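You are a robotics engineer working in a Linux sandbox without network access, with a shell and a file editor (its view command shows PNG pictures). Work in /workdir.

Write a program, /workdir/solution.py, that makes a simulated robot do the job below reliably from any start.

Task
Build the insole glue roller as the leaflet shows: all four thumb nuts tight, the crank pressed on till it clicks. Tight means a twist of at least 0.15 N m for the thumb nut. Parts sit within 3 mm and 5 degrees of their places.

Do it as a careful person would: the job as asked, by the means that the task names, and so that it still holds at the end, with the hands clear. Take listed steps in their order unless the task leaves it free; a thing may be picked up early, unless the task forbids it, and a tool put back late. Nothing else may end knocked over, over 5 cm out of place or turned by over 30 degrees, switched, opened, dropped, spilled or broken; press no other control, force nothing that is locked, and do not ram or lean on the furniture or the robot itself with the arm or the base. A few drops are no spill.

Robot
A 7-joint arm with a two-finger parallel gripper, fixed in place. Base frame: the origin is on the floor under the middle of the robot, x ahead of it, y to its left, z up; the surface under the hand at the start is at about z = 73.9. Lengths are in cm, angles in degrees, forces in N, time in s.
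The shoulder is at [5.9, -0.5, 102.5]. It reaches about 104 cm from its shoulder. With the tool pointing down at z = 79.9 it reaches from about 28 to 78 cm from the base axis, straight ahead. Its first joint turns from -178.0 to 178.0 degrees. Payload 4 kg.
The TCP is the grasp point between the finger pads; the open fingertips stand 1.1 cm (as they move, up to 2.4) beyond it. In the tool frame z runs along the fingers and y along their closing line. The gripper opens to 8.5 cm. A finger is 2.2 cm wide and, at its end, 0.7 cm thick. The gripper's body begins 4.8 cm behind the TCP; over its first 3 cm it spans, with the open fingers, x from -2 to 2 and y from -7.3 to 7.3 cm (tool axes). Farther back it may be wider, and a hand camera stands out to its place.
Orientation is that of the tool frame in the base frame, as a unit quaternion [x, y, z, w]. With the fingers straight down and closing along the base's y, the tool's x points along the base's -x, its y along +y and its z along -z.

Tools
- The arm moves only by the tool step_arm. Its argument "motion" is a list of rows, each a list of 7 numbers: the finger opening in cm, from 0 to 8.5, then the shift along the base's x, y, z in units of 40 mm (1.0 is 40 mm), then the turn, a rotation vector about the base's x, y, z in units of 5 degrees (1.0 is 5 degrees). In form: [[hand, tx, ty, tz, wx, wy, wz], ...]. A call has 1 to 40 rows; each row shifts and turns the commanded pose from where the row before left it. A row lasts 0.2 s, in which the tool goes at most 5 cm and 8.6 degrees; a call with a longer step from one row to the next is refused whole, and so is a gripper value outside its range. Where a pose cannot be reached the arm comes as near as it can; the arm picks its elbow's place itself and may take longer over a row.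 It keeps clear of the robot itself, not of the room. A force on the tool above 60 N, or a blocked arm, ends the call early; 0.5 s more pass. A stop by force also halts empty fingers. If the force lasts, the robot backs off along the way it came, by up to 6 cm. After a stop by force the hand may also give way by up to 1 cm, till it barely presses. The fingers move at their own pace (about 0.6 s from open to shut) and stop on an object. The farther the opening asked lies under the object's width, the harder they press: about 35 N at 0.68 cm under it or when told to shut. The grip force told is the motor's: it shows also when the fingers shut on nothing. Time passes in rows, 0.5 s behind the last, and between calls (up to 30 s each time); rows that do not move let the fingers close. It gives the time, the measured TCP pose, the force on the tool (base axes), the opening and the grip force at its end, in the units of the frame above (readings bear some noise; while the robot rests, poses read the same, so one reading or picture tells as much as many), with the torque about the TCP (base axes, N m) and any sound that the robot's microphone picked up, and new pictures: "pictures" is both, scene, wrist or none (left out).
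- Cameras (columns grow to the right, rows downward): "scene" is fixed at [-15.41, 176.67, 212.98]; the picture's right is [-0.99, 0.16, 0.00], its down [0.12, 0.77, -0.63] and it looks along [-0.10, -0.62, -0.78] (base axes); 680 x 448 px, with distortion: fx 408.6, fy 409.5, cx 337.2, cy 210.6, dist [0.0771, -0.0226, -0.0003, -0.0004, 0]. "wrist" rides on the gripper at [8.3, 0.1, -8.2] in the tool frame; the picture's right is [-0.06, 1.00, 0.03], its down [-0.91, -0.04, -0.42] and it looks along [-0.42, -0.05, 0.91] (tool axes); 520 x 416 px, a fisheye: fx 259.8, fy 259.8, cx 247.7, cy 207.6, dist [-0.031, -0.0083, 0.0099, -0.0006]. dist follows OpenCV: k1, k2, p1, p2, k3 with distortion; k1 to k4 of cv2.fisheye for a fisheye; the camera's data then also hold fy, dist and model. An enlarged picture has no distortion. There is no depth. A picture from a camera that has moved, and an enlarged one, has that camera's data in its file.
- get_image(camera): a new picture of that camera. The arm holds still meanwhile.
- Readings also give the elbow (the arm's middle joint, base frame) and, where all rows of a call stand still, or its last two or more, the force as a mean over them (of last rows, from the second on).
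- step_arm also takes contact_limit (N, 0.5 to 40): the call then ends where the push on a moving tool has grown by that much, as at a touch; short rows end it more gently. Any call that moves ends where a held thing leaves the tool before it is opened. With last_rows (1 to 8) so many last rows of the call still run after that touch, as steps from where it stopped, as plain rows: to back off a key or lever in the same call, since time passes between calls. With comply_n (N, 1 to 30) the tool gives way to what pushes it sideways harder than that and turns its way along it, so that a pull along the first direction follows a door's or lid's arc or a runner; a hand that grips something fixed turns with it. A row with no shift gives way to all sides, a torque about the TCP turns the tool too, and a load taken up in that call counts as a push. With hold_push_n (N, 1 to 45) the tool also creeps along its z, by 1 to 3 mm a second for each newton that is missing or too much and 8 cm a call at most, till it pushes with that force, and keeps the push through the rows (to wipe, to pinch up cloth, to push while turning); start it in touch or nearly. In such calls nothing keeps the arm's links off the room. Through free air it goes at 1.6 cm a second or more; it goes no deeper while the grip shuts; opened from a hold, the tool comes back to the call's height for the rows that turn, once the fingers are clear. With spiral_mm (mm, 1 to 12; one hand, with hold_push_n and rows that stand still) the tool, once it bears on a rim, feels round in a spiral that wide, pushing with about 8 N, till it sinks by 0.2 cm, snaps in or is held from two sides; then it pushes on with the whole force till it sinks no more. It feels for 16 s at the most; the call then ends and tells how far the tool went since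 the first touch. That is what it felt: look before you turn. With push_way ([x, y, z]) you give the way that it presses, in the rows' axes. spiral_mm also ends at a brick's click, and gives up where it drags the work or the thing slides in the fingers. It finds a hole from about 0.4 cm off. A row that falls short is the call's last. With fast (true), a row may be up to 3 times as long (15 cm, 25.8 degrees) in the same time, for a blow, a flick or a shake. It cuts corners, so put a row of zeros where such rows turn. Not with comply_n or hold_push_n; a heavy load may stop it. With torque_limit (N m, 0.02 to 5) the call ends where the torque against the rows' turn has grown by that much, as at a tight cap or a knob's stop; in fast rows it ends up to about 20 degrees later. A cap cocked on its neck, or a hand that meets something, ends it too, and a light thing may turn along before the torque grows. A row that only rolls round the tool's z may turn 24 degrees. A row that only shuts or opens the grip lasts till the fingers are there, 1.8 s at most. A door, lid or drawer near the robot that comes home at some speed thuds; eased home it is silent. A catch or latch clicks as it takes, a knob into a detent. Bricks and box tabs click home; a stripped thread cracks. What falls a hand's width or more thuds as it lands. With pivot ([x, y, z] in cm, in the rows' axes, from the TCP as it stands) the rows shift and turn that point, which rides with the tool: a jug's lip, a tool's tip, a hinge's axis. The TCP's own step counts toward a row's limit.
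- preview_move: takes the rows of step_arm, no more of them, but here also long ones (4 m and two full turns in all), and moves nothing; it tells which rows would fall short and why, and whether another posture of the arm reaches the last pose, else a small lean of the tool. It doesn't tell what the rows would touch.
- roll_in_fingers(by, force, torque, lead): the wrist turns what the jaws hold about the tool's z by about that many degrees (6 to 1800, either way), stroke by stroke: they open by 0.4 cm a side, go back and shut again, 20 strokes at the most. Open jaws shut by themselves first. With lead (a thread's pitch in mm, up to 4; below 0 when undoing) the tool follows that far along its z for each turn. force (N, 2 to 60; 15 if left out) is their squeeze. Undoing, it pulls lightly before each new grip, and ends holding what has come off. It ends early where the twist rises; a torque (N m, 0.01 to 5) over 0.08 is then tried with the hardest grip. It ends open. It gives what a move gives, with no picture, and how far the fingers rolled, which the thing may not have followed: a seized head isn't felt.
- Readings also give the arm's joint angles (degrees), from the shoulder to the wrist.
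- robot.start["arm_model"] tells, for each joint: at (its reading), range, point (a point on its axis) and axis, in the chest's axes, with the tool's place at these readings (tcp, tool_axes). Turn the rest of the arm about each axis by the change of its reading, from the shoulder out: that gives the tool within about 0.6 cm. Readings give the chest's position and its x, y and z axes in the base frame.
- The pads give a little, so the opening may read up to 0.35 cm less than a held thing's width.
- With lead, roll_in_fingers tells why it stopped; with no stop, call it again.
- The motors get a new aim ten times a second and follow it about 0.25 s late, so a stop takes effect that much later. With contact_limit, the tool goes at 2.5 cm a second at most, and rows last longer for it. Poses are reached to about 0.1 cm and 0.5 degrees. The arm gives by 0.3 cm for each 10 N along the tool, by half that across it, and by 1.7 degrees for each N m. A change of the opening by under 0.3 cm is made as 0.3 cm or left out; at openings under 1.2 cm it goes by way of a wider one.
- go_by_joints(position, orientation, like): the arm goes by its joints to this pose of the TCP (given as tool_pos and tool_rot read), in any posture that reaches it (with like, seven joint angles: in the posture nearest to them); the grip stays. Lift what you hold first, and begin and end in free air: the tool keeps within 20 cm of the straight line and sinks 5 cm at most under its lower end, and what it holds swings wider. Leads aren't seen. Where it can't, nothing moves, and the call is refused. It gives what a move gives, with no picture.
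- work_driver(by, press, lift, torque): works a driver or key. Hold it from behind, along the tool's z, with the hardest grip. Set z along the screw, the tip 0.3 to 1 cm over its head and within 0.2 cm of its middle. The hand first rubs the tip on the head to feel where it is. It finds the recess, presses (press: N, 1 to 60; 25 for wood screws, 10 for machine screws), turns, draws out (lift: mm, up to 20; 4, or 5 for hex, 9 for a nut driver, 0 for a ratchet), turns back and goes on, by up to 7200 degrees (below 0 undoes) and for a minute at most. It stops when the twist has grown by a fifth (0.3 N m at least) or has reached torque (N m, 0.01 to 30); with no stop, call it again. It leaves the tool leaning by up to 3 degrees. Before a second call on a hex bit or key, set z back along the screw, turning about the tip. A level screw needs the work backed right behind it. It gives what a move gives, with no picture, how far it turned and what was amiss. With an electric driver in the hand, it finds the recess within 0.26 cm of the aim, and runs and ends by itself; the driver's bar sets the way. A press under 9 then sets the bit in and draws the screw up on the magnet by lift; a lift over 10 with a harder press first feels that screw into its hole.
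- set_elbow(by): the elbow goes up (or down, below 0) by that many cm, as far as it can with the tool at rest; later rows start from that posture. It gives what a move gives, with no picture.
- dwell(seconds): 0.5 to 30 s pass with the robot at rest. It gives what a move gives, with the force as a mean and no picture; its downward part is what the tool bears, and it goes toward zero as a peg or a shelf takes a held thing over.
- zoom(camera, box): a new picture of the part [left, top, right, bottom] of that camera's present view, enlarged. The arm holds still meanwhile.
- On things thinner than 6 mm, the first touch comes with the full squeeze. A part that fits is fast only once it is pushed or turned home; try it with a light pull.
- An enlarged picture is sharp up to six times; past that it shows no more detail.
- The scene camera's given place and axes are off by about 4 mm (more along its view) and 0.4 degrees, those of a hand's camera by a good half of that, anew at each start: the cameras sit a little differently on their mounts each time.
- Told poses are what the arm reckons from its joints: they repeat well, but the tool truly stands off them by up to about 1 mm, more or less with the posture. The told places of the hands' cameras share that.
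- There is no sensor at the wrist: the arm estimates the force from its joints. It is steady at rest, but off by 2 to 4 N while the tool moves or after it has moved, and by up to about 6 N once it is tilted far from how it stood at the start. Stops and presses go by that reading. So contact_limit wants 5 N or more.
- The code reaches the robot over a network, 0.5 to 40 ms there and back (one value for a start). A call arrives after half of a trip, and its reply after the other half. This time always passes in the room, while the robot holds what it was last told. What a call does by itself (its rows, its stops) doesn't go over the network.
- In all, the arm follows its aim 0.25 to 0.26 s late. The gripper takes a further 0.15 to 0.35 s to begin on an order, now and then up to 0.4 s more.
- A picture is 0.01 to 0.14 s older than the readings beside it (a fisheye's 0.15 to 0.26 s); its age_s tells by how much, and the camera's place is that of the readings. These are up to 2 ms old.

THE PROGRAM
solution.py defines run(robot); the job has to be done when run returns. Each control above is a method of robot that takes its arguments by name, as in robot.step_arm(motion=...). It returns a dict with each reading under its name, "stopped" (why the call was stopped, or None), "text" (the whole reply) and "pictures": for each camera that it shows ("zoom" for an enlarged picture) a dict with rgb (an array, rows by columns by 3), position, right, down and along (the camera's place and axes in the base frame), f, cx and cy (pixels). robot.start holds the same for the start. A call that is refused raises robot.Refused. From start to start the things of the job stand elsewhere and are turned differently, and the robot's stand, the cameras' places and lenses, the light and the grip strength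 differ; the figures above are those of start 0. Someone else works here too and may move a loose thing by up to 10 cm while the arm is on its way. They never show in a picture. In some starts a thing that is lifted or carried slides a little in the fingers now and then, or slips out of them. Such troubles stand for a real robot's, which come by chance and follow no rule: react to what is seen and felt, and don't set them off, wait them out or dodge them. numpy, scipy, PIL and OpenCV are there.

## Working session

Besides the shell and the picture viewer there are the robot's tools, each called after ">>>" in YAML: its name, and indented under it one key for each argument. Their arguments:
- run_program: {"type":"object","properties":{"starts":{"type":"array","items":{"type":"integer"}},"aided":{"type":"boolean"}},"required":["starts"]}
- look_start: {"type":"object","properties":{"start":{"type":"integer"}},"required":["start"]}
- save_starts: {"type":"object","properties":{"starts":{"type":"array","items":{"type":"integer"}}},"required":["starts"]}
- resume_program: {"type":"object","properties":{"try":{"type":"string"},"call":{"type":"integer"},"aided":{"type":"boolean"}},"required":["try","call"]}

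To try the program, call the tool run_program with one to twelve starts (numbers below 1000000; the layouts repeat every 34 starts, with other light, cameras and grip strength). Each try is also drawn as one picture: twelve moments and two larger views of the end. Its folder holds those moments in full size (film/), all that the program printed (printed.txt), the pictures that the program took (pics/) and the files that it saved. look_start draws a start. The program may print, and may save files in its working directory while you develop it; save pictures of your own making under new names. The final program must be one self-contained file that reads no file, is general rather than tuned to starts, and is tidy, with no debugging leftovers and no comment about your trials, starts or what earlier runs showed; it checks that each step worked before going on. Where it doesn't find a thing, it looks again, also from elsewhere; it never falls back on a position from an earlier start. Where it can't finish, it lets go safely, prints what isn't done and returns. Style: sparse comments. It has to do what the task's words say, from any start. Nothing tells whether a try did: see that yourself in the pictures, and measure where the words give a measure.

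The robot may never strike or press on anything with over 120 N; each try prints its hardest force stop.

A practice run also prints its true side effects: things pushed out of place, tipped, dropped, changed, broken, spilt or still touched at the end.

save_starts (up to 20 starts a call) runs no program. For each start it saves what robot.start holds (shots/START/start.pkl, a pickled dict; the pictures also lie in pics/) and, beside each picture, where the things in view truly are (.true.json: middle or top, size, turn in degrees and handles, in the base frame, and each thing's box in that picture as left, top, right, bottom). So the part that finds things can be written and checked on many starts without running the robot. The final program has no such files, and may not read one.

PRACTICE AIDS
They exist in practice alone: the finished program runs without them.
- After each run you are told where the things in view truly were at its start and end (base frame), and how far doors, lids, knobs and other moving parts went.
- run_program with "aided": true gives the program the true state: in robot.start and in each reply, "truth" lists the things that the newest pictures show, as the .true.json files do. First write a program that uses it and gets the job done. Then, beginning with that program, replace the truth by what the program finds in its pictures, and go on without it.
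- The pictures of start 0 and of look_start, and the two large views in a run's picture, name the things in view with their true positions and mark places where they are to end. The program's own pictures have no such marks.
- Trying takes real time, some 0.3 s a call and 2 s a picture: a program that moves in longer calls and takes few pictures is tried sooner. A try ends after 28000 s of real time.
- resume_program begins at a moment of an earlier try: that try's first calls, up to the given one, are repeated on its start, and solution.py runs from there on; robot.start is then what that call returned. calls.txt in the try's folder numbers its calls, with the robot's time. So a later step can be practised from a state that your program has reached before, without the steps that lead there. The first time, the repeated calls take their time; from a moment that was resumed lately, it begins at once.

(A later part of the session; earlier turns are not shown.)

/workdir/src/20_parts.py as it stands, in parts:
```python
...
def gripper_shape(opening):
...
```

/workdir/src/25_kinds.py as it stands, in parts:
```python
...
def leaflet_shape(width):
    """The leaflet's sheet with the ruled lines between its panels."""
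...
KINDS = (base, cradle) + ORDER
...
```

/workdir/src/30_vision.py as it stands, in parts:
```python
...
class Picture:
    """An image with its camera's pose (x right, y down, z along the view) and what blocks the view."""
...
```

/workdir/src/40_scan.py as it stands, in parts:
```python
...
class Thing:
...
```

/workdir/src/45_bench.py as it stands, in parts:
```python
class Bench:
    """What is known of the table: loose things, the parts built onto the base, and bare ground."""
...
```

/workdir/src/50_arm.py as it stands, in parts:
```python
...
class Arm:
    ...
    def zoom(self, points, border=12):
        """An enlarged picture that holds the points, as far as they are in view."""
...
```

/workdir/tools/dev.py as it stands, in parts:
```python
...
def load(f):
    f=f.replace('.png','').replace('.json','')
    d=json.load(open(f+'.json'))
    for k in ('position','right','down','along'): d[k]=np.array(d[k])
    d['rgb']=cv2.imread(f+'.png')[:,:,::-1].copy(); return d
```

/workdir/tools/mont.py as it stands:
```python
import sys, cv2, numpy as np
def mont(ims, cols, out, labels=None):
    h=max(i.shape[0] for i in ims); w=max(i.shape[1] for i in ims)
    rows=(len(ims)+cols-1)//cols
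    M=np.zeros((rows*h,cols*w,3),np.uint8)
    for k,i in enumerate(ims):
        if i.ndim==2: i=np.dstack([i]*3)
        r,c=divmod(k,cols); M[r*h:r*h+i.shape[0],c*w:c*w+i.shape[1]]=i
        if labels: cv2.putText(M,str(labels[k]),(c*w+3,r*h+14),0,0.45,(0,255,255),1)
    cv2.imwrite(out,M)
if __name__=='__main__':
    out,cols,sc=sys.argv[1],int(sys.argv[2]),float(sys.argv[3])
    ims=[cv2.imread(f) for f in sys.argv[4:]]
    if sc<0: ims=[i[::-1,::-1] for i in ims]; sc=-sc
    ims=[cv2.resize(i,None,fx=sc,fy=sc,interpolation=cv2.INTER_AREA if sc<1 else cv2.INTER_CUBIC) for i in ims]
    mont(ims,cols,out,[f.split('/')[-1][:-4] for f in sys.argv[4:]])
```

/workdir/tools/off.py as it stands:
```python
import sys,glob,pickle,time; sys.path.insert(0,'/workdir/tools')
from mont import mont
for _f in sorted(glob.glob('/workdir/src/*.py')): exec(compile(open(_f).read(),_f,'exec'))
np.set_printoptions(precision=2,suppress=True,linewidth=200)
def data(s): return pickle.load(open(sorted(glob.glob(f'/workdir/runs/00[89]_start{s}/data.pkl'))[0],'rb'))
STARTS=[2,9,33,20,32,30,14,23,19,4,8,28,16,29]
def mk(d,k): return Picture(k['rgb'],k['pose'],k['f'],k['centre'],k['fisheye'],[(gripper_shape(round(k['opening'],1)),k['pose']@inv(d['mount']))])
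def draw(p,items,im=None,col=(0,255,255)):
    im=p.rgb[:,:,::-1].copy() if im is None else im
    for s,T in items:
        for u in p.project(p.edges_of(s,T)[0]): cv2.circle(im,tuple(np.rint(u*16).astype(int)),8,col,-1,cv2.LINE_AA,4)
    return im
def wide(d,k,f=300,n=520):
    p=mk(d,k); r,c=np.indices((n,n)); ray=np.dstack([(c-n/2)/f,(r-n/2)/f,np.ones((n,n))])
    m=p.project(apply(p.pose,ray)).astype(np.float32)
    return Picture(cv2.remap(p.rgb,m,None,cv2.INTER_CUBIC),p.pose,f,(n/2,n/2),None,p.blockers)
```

>>> run_program:
  starts: [0,2,33,9]
  aided: true

```text
start 0: the program ran to its end; ended at 231 s after 231 calls; force stops 0; side effects: none; picture: runs/011_start0/film.png
truly, at the start (base frame, cm): glue roller base middle [56.6, -3.3, 81.7], turned -176.0 degrees; glue trough middle [40.8, 12.4, 75.0], turned -51.0 degrees; bottom bearing middle [34.2, 0.0, 75.5], turned 177.0 degrees; bottom bearing middle [46.5, -46.6, 75.5], turned 95.0 degrees; ribbed roller middle [56.7, 27.4, 76.9], turned 176.0 degrees; feed plate middle [42.0, -2.6, 76.9], turned -90.0 degrees; middle bearing middle [77.7, -25.2, 76.1], turned -19.0 degrees; middle bearing middle [45.4, -19.9, 76.1], turned 43.0 degrees; rubber roller middle [64.5, 28.0, 76.9], turned -4.0 degrees; bearing cover middle [57.0, -39.4, 74.7], turned -131.0 degrees; bearing cover middle [52.3, -19.0, 74.7], turned -16.0 degrees; buffer sleeve middle [65.1, -27.8, 74.9], turned 56.0 degrees; buffer sleeve middle [72.8, -14.9, 74.9], turned 66.0 degrees; buffer sleeve middle [40.8, -26.3, 74.9], turned -174.0 degrees; buffer sleeve middle [71.5, -40.9, 74.9], turned 152.0 degrees; top bridge middle [42.5, 31.1, 74.4], turned -139.0 degrees
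truly, at the end (base frame, cm): glue roller base middle [56.6, -3.3, 81.7], turned -176.0 degrees; glue trough middle [40.8, 12.4, 75.0], turned -51.0 degrees; bottom bearing middle [34.2, 0.0, 75.5], turned 177.0 degrees; ribbed roller middle [56.7, 27.4, 76.9], turned 176.0 degrees; feed plate middle [42.0, -2.6, 76.9], turned -90.0 degrees; middle bearing middle [77.7, -25.2, 76.1], turned -19.0 degrees; middle bearing middle [45.4, -19.9, 76.1], turned 43.0 degrees; rubber roller middle [64.5, 28.0, 76.9], turned -4.0 degrees; bearing cover middle [57.0, -39.4, 74.7], turned -131.0 degrees; bearing cover middle [52.3, -19.0, 74.7], turned -16.0 degrees; buffer sleeve middle [65.1, -27.8, 74.9], turned 56.0 degrees; buffer sleeve middle [72.8, -14.9, 74.9], turned 66.0 degrees; buffer sleeve middle [71.5, -40.9, 74.9], turned 152.0 degrees; top bridge middle [42.5, 31.1, 74.4], turned -139.0 degrees; thumb nut middle [62.2, -16.4, 74.6], turned 90.0 degrees; thumb nut middle [55.9, -30.3, 74.6], turned 17.0 degrees
[('rubber roller', 1)] 73.93

start 2: the program crashed; ended at 207 s after 225 calls; force stops 0; side effects: none; picture: runs/011_start2/film.png
truly, at the start (base frame, cm): glue roller base middle [27.2, 53.0, 81.1], turned -50.0 degrees; glue trough middle [9.8, 43.8, 74.3], turned -46.0 degrees; bottom bearing middle [49.7, 23.6, 74.8], turned 174.0 degrees; bottom bearing middle [46.4, 45.0, 74.8], turned 153.0 degrees; ribbed roller middle [7.4, 65.4, 76.2], turned -126.0 degrees; feed plate middle [36.1, 64.6, 76.3], turned 136.0 degrees; middle bearing middle [68.0, 24.5, 75.5], turned 174.0 degrees; middle bearing middle [41.3, 34.8, 75.5], turned -24.0 degrees; rubber roller middle [11.1, 72.4, 76.2], turned 54.0 degrees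; bearing cover middle [61.1, 39.9, 74.0], turned -22.0 degrees; bearing cover middle [22.1, 31.7, 74.0], turned -126.0 degrees; buffer sleeve middle [56.4, 42.5, 74.2], turned -113.0 degrees; buffer sleeve middle [44.7, 30.5, 74.2], turned -168.0 degrees; buffer sleeve middle [58.6, 48.7, 74.2], turned 136.0 degrees; buffer sleeve middle [42.2, 28.3, 74.2], turned 88.0 degrees; top bridge middle [-8.2, 61.8, 73.7], turned -50.0 degrees
truly, at the end (base frame, cm): glue roller base middle [27.2, 53.0, 81.1], turned -50.0 degrees; glue trough middle [9.8, 43.8, 74.3], turned -46.0 degrees; bottom bearing middle [49.7, 23.6, 74.8], turned 174.0 degrees; bottom bearing middle [46.4, 45.0, 74.8], turned 153.0 degrees; ribbed roller middle [7.4, 65.4, 76.2], turned -126.0 degrees; feed plate middle [36.1, 64.6, 76.3], turned 136.0 degrees; middle bearing middle [68.0, 24.5, 75.5], turned 174.0 degrees; middle bearing middle [41.3, 34.8, 75.5], turned -24.0 degrees; rubber roller middle [11.1, 72.4, 76.2], turned 54.0 degrees; bearing cover middle [61.1, 39.9, 74.0], turned -22.0 degrees; bearing cover middle [22.1, 31.7, 74.0], turned -126.0 degrees; buffer sleeve middle [56.4, 42.5, 74.2], turned -113.0 degrees; buffer sleeve middle [58.6, 48.7, 74.2], turned 136.0 degrees; top bridge middle [-8.2, 61.8, 73.7], turned -50.0 degrees; thumb nut middle [45.9, 56.4, 74.0], turned 140.0 degrees; thumb nut middle [52.1, 54.3, 74.0], turned 120.0 degrees
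Traceback (most recent call last):
  File "solution.py", line 1278, in run
    s.survey(KINDS); snap(s)
    ~~~~~~~~^^^^^^^
  File "solution.py", line 1249, in survey
    self.station(azimuth, np.clip(distance, 36, 78))
    ~~~~~~~~~~~~^^^^^^^^^^^^^^^^^^^^^^^^^^^^^^^^^^^^
  File "solution.py", line 1167, in station
    self.travel(shift(eye - apply(pose, self.arm.mount[:3, 3])) @ pose)
    ~~~~~~~~~~~^^^^^^^^^^^^^^^^^^^^^^^^^^^^^^^^^^^^^^^^^^^^^^^^^^^^^^^^
  File "solution.py", line 1160, in travel
    arm.go(path)
    ~~~~~~^^^^^^
  File "solution.py", line 961, in go
    raise Trouble(stop)
<run_path>.Trouble: the pose is out of reach

start 33: the program crashed; ended at 201 s after 219 calls; force stops 0; side effects: none; picture: runs/011_start33/film.png
truly, at the start (base frame, cm): glue roller base middle [31.5, 55.5, 81.3], turned -2.0 degrees; glue trough middle [10.8, 39.9, 74.6], turned -65.0 degrees; bottom bearing middle [63.0, 36.1, 75.1], turned -161.0 degrees; bottom bearing middle [38.9, 37.0, 75.1], turned -35.0 degrees; ribbed roller middle [9.8, 63.6, 76.5], turned -132.0 degrees; feed plate middle [22.8, 31.1, 76.6], turned 36.0 degrees; middle bearing middle [30.0, 26.4, 75.7], turned 40.0 degrees; rubber roller middle [14.3, 70.1, 76.5], turned 48.0 degrees; bearing cover middle [39.3, 16.1, 74.3], turned -36.0 degrees; buffer sleeve middle [53.1, 47.3, 74.5], turned -55.0 degrees; buffer sleeve middle [43.4, 26.7, 74.5], turned 143.0 degrees; buffer sleeve middle [42.7, 30.7, 74.5], turned 104.0 degrees; top bridge middle [-1.2, 55.4, 74.0], turned -33.0 degrees; thumb nut middle [43.0, 45.0, 74.3], turned -121.0 degrees; thumb nut middle [44.6, 15.1, 74.3], turned -45.0 degrees; thumb nut middle [38.8, 23.1, 74.3], turned -25.0 degrees
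truly, at the end (base frame, cm): glue roller base middle [31.5, 55.5, 81.3], turned -2.0 degrees; glue trough middle [10.8, 39.9, 74.6], turned -65.0 degrees; bottom bearing middle [63.0, 36.1, 75.1], turned -161.0 degrees; bottom bearing middle [38.9, 37.0, 75.1], turned -35.0 degrees; ribbed roller middle [9.8, 63.6, 76.5], turned -132.0 degrees; feed plate middle [22.8, 31.1, 76.6], turned 36.0 degrees; middle bearing middle [30.0, 26.4, 75.7], turned 40.0 degrees; middle bearing middle [59.7, 25.1, 75.7], turned 63.0 degrees; rubber roller middle [14.3, 70.1, 76.5], turned 48.0 degrees; bearing cover middle [39.3, 16.1, 74.3], turned -36.0 degrees; bearing cover middle [69.8, 24.1, 74.3], turned 29.0 degrees; buffer sleeve middle [53.1, 47.3, 74.5], turned -55.0 degrees; top bridge middle [-1.2, 55.4, 74.0], turned -33.0 degrees; thumb nut middle [43.0, 45.0, 74.3], turned -121.0 degrees; thumb nut middle [44.6, 15.1, 74.3], turned -45.0 degrees
Traceback (most recent call last):
  File "solution.py", line 1278, in run
    s.survey(KINDS); snap(s)
    ~~~~~~~~^^^^^^^
  File "solution.py", line 1249, in survey
    self.station(azimuth, np.clip(distance, 36, 78))
    ~~~~~~~~~~~~^^^^^^^^^^^^^^^^^^^^^^^^^^^^^^^^^^^^
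  File "solution.py", line 1167, in station
    self.travel(shift(eye - apply(pose, self.arm.mount[:3, 3])) @ pose)
    ~~~~~~~~~~~^^^^^^^^^^^^^^^^^^^^^^^^^^^^^^^^^^^^^^^^^^^^^^^^^^^^^^^^
  File "solution.py", line 1160, in travel
    arm.go(path)
    ~~~~~~^^^^^^
  File "solution.py", line 961, in go
    raise Trouble(stop)
<run_path>.Trouble: the pose is out of reach

start 9: the program ran to its end; ended at 209 s after 182 calls; force stops 0; side effects: none; picture: runs/011_start9/film.png
truly, at the start (base frame, cm): glue roller base middle [43.9, 38.9, 82.0], turned -65.0 degrees; glue trough middle [46.3, 66.2, 75.3], turned 120.0 degrees; bottom bearing middle [41.5, 12.5, 75.8], turned 46.0 degrees; bottom bearing middle [62.1, 31.0, 75.8], turned -21.0 degrees; ribbed roller middle [31.0, 59.2, 77.2], turned -147.0 degrees; feed plate middle [33.9, 30.5, 77.2], turned 127.0 degrees; middle bearing middle [82.6, 8.1, 76.4], turned -158.0 degrees; middle bearing middle [77.4, 5.6, 76.4], turned -171.0 degrees; rubber roller middle [37.0, 64.4, 77.2], turned 33.0 degrees; bearing cover middle [34.0, 18.9, 75.0], turned 50.0 degrees; bearing cover middle [50.8, 1.2, 75.0], turned -5.0 degrees; buffer sleeve middle [53.1, 45.3, 75.2], turned 92.0 degrees; buffer sleeve middle [57.2, 43.1, 75.2], turned -126.0 degrees; buffer sleeve middle [47.0, 17.6, 75.2], turned 138.0 degrees; buffer sleeve middle [40.1, 18.7, 75.2], turned -81.0 degrees; top bridge middle [15.8, 56.7, 74.7], turned -29.0 degrees
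truly, at the end (base frame, cm): glue roller base middle [43.9, 38.9, 82.0], turned -65.0 degrees; glue trough middle [46.3, 66.2, 75.3], turned 120.0 degrees; bottom bearing middle [41.5, 12.5, 75.8], turned 46.0 degrees; bottom bearing middle [62.1, 31.0, 75.8], turned -21.0 degrees; ribbed roller middle [31.0, 59.2, 77.2], turned -147.0 degrees; feed plate middle [33.9, 30.5, 77.2], turned 127.0 degrees; middle bearing middle [82.6, 8.1, 76.4], turned -158.0 degrees; middle bearing middle [77.4, 5.6, 76.4], turned -171.0 degrees; rubber roller middle [37.0, 64.4, 77.2], turned 33.0 degrees; bearing cover middle [34.0, 18.9, 75.0], turned 50.0 degrees; bearing cover middle [50.8, 1.2, 75.0], turned -5.0 degrees; buffer sleeve middle [53.1, 45.3, 75.2], turned 92.0 degrees; buffer sleeve middle [57.2, 43.1, 75.2], turned -126.0 degrees; buffer sleeve middle [47.0, 17.6, 75.2], turned 138.0 degrees; buffer sleeve middle [40.1, 18.7, 75.2], turned -81.0 degrees; top bridge middle [15.8, 56.7, 74.7], turned -29.0 degrees
[('rubber roller', 1)] 74.17
```

```bash
cd /workdir; for s in 0 2 33 9; do grep -v '\[\]' runs/011_start$s/log.txt | sed 's/ *identify \[[^]]*\]//' | tr -d "\n'" | cut -c1-1100; echo; grep -c '\[\]' runs/011_start$s/log.txt; done; tail -qn1 runs/011_start{2,33}/trace.txt; sed -n 1,4p runs/011_start0/calls.txt; tail -n2 runs/011_start0/calls.txt; ls runs/011_start0/pics/*png | tail -n 2; grep -B1 dwell runs/011_start9/trace.txt
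cat >> tools/off.py <<'E'
def loadall(f):
    out=[]
    with open(f,'rb') as h:
        while True:
            try: out.append(pickle.load(h))
            except EOFError: return out
def runpics(r):
    fs=sorted(glob.glob(f'/workdir/runs/{r}/pics/*zoom.png'),key=lambda f:int(f.split('/')[-1].split('_')[0]))
    return {m[0]:(lambda f=f,m=m:Picture(cv2.imread(f)[:,:,::-1].copy(),m[1],m[2],m[3],None,[(gripper_shape(round(m[4],1)),m[5])])) for f,m in zip(fs,loadall(f'/workdir/runs/{r}/pics.pkl'))}
KN={k.name:k for k in KINDS}
def bench_of(st):
    b=Bench(st['table']); b.things=[Thing(KN[n],p,s) for n,p,s in st['things']]; b.built=[(KN[n],KN[n].seats[i]) for n,i in st['built']]; b.leaflet=[(leaflet_shape(w),p) for w,p in st['leaflet']]; b.cells=st['cells'].astype(float); return b
E
cat > tools/pics.py <<'E'
exec(open('/workdir/tools/off.py').read())
# usage: pics.py run scale cols n1 n2 a-b ...
P=runpics(sys.argv[1]); sc=float(sys.argv[2]); ns=[]
for a in sys.argv[4:]:
    lo,hi=(a.split('-')*2)[:2]; ns+=[n for n in P if int(lo)<=n<=int(hi)]
mont([cv2.resize(P[n]().rgb[:,:,::-1],None,fx=sc,fy=sc,interpolation=cv2.INTER_AREA) for n in ns],int(sys.argv[3]),'/workdir/tmp/a.png',ns)
E
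python tools/pics.py 011_start0 0.4 8 18-52
```

```text
[20] base [56.67 -4.78 73.93] [-0.05  0.28  0.02  0.08  0.17  0.05][23] [(ribbed roller, 0.74), (cradle, 0.96)]  4.24[24] [(feed plate, 0.9), (bottom bearing, 0.89)]  21.5[25] [(middle bearing, 0.96), (bearing cover, 0.96), (thumb nut, 0.95), (thumb nut, 0.93), (buffer sleeve, 0.93)]  0.72[26] [(middle bearing, 0.94), (buffer sleeve, 0.9)]  0.41[27] [(bearing cover, 0.92), (bottom bearing, 0.91), (thumb nut, 0.9), (buffer sleeve, 0.9), (crank, 0.8)]  0.9[29] [(thumb nut, 0.96)]  0.24[38] [(buffer sleeve, 0.94)]  0.23[84] [(top bridge, 0.91)]  3.97[85] [(glue trough, 0.95)]  3.35

160
[21] base [28.31 53.92 73.23] [-0.02  0.06 -0.41  0.11 -0.06 -0.03][24] [(ribbed roller, 0.69), (cradle, 0.85)]  5.04[25] [(glue trough, 0.84)]  5.12[26] [(feed plate, 0.87), (thumb nut, 0.87)]  1.29[27] [(top bridge, 0.92)]  2.44[28] [(bottom bearing, 0.92), (buffer sleeve, 0.91), (buffer sleeve, 0.9), (crank, 0.78), (thumb nut, 0.8)]  2.27[29] [(middle bearing, 0.97)]  0.4[30] [(bottom bearing, 0.95), (buffer sleeve, 0.92), (thumb nut, 0.89)]  0.55[31] [(bearing cover, 0.97)]  1.93[32] [(bearing cover, 0.91), (thumb nut, 0.86), (buffer sleeve, 0.85)]  0.52[37] [(middle bearing, 0.96)]  1.03

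162
[20] base [31.55 56.9  73.53] [-0.07  0.06  0.33 -0.07 -0.07 -0.07][23] [(ribbed roller, 0.75), (cradle, 0.97)]  4.3[24] [(feed plate, 0.96)]  10.02[25] [(top bridge, 0.95)]  0.69[26] [(glue trough, 0.85)]  2.51[27] [(middle bearing, 0.98), (thumb nut, 0.92), (crank, 0.83), (thumb nut, 0.93)]  2.6[28] [(bottom bearing, 0.99), (buffer sleeve, 0.96)]  0.5[29] [(bottom bearing, 0.94), (bearing cover, 0.9), (buffer sleeve, 0.9)]  1.58[30] [(buffer sleeve, 0.95)]  0.77[32] [(thumb nut, 0.94)]  0.17[37] [(bearing cover, 0.98), (buffer sleeve, 0.95), (thumb nut, 0.93)]  1.14[38] [(middle bearing, 0.95)]  3.85

159
[20] base [45.29 39.51 74.17] [ 0.14  0.03  0.    0.21  0.21 -0.  ][23] [(glue trough, 0.87), (ribbed roller, 0.68), (buffer sleeve, 0.89), (cradle, 0.86)]  19.01[24] [(feed plate, 0.95), (bearing cover, 0.96), (buffer sleeve, 0.93), (buffer sleeve, 0.92)]  6.49[25] [(top bridge, 0.93)]  2.26[28] [(middle bearing, 0.97), (middle bearing, 0.96)]  1.57[29] [(crank, 0.87)]  0.44[30] [(bottom bearing, 0.98)]  2.06[31] [(bottom bearing, 0.93), (thumb nut, 0.97)]  0.54[32] [(bearing cover, 0.99)]  0.4[33] [(thumb nut, 0.97)]  0.19[34] [(buffer sleeve, 0.91)]  1.01[35] [(thumb nut, 0.96)]  0.7[36] [(thumb nut, 0.95)]  0.28

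119
225 step_arm 12 {} 207.2 [-16.07, 30.87, 104.62] [-0.9, -0.3, 1.2] [0.05, -0.04, -0.1] 8.48 0.1 [57.6, 38.4, -109.7, 109.8, 49.9, 74.3, -50.6] out of reach, approached as far as the arm can: row 7 (row 7: the arm would meet the robot's body; short by 0.8 cm and 0.0 degrees)
219 step_arm 12 {} 201.2 [-15.39, 31.42, 105.75] [-1.8, 1.1, -1.2] [-0.02, -0.22, 0.02] 8.49 0.0 [54.9, 35.9, -109.3, 108.1, 47.4, 74.1, -49.5] out of reach, approached as far as the arm can: row 7 (row 7: the arm would meet the robot's body; short by 0.7 cm and 0.0 degrees)
1 6.1 s step_arm
2 6.2 s zoom
3 9.8 s step_arm
4 9.9 s zoom
230 228.1 s zoom
231 231.1 s zoom
runs/011_start0/pics/257_zoom.png
runs/011_start0/pics/258_zoom.png
18 step_arm 40 {'contact_limit': 7} 42.1 [45.29, 39.58, 78.16] [-0.2, -1.0, 1.0] [0.21, 0.06, 0.02] 0.0 30.4 [68.7, 56.2, 44.8, 82.4, -42.8, 59.4, -79.7] stopped in row 40: the force on the tool changed by as much as was asked; the commanded pose now lies on the row's line, as far along as the tool got
19 dwell 0 {'seconds': 0.5} 43.1 [45.3, 39.59, 78.15] [0.1, -1.0, 0.5] [0.21, 0.05, 0.01] 0.0 30.0 [68.7, 56.2, 44.8, 82.4, -42.8, 59.3, -79.7] mean force: [0.01, -1.01, 0.61]
```

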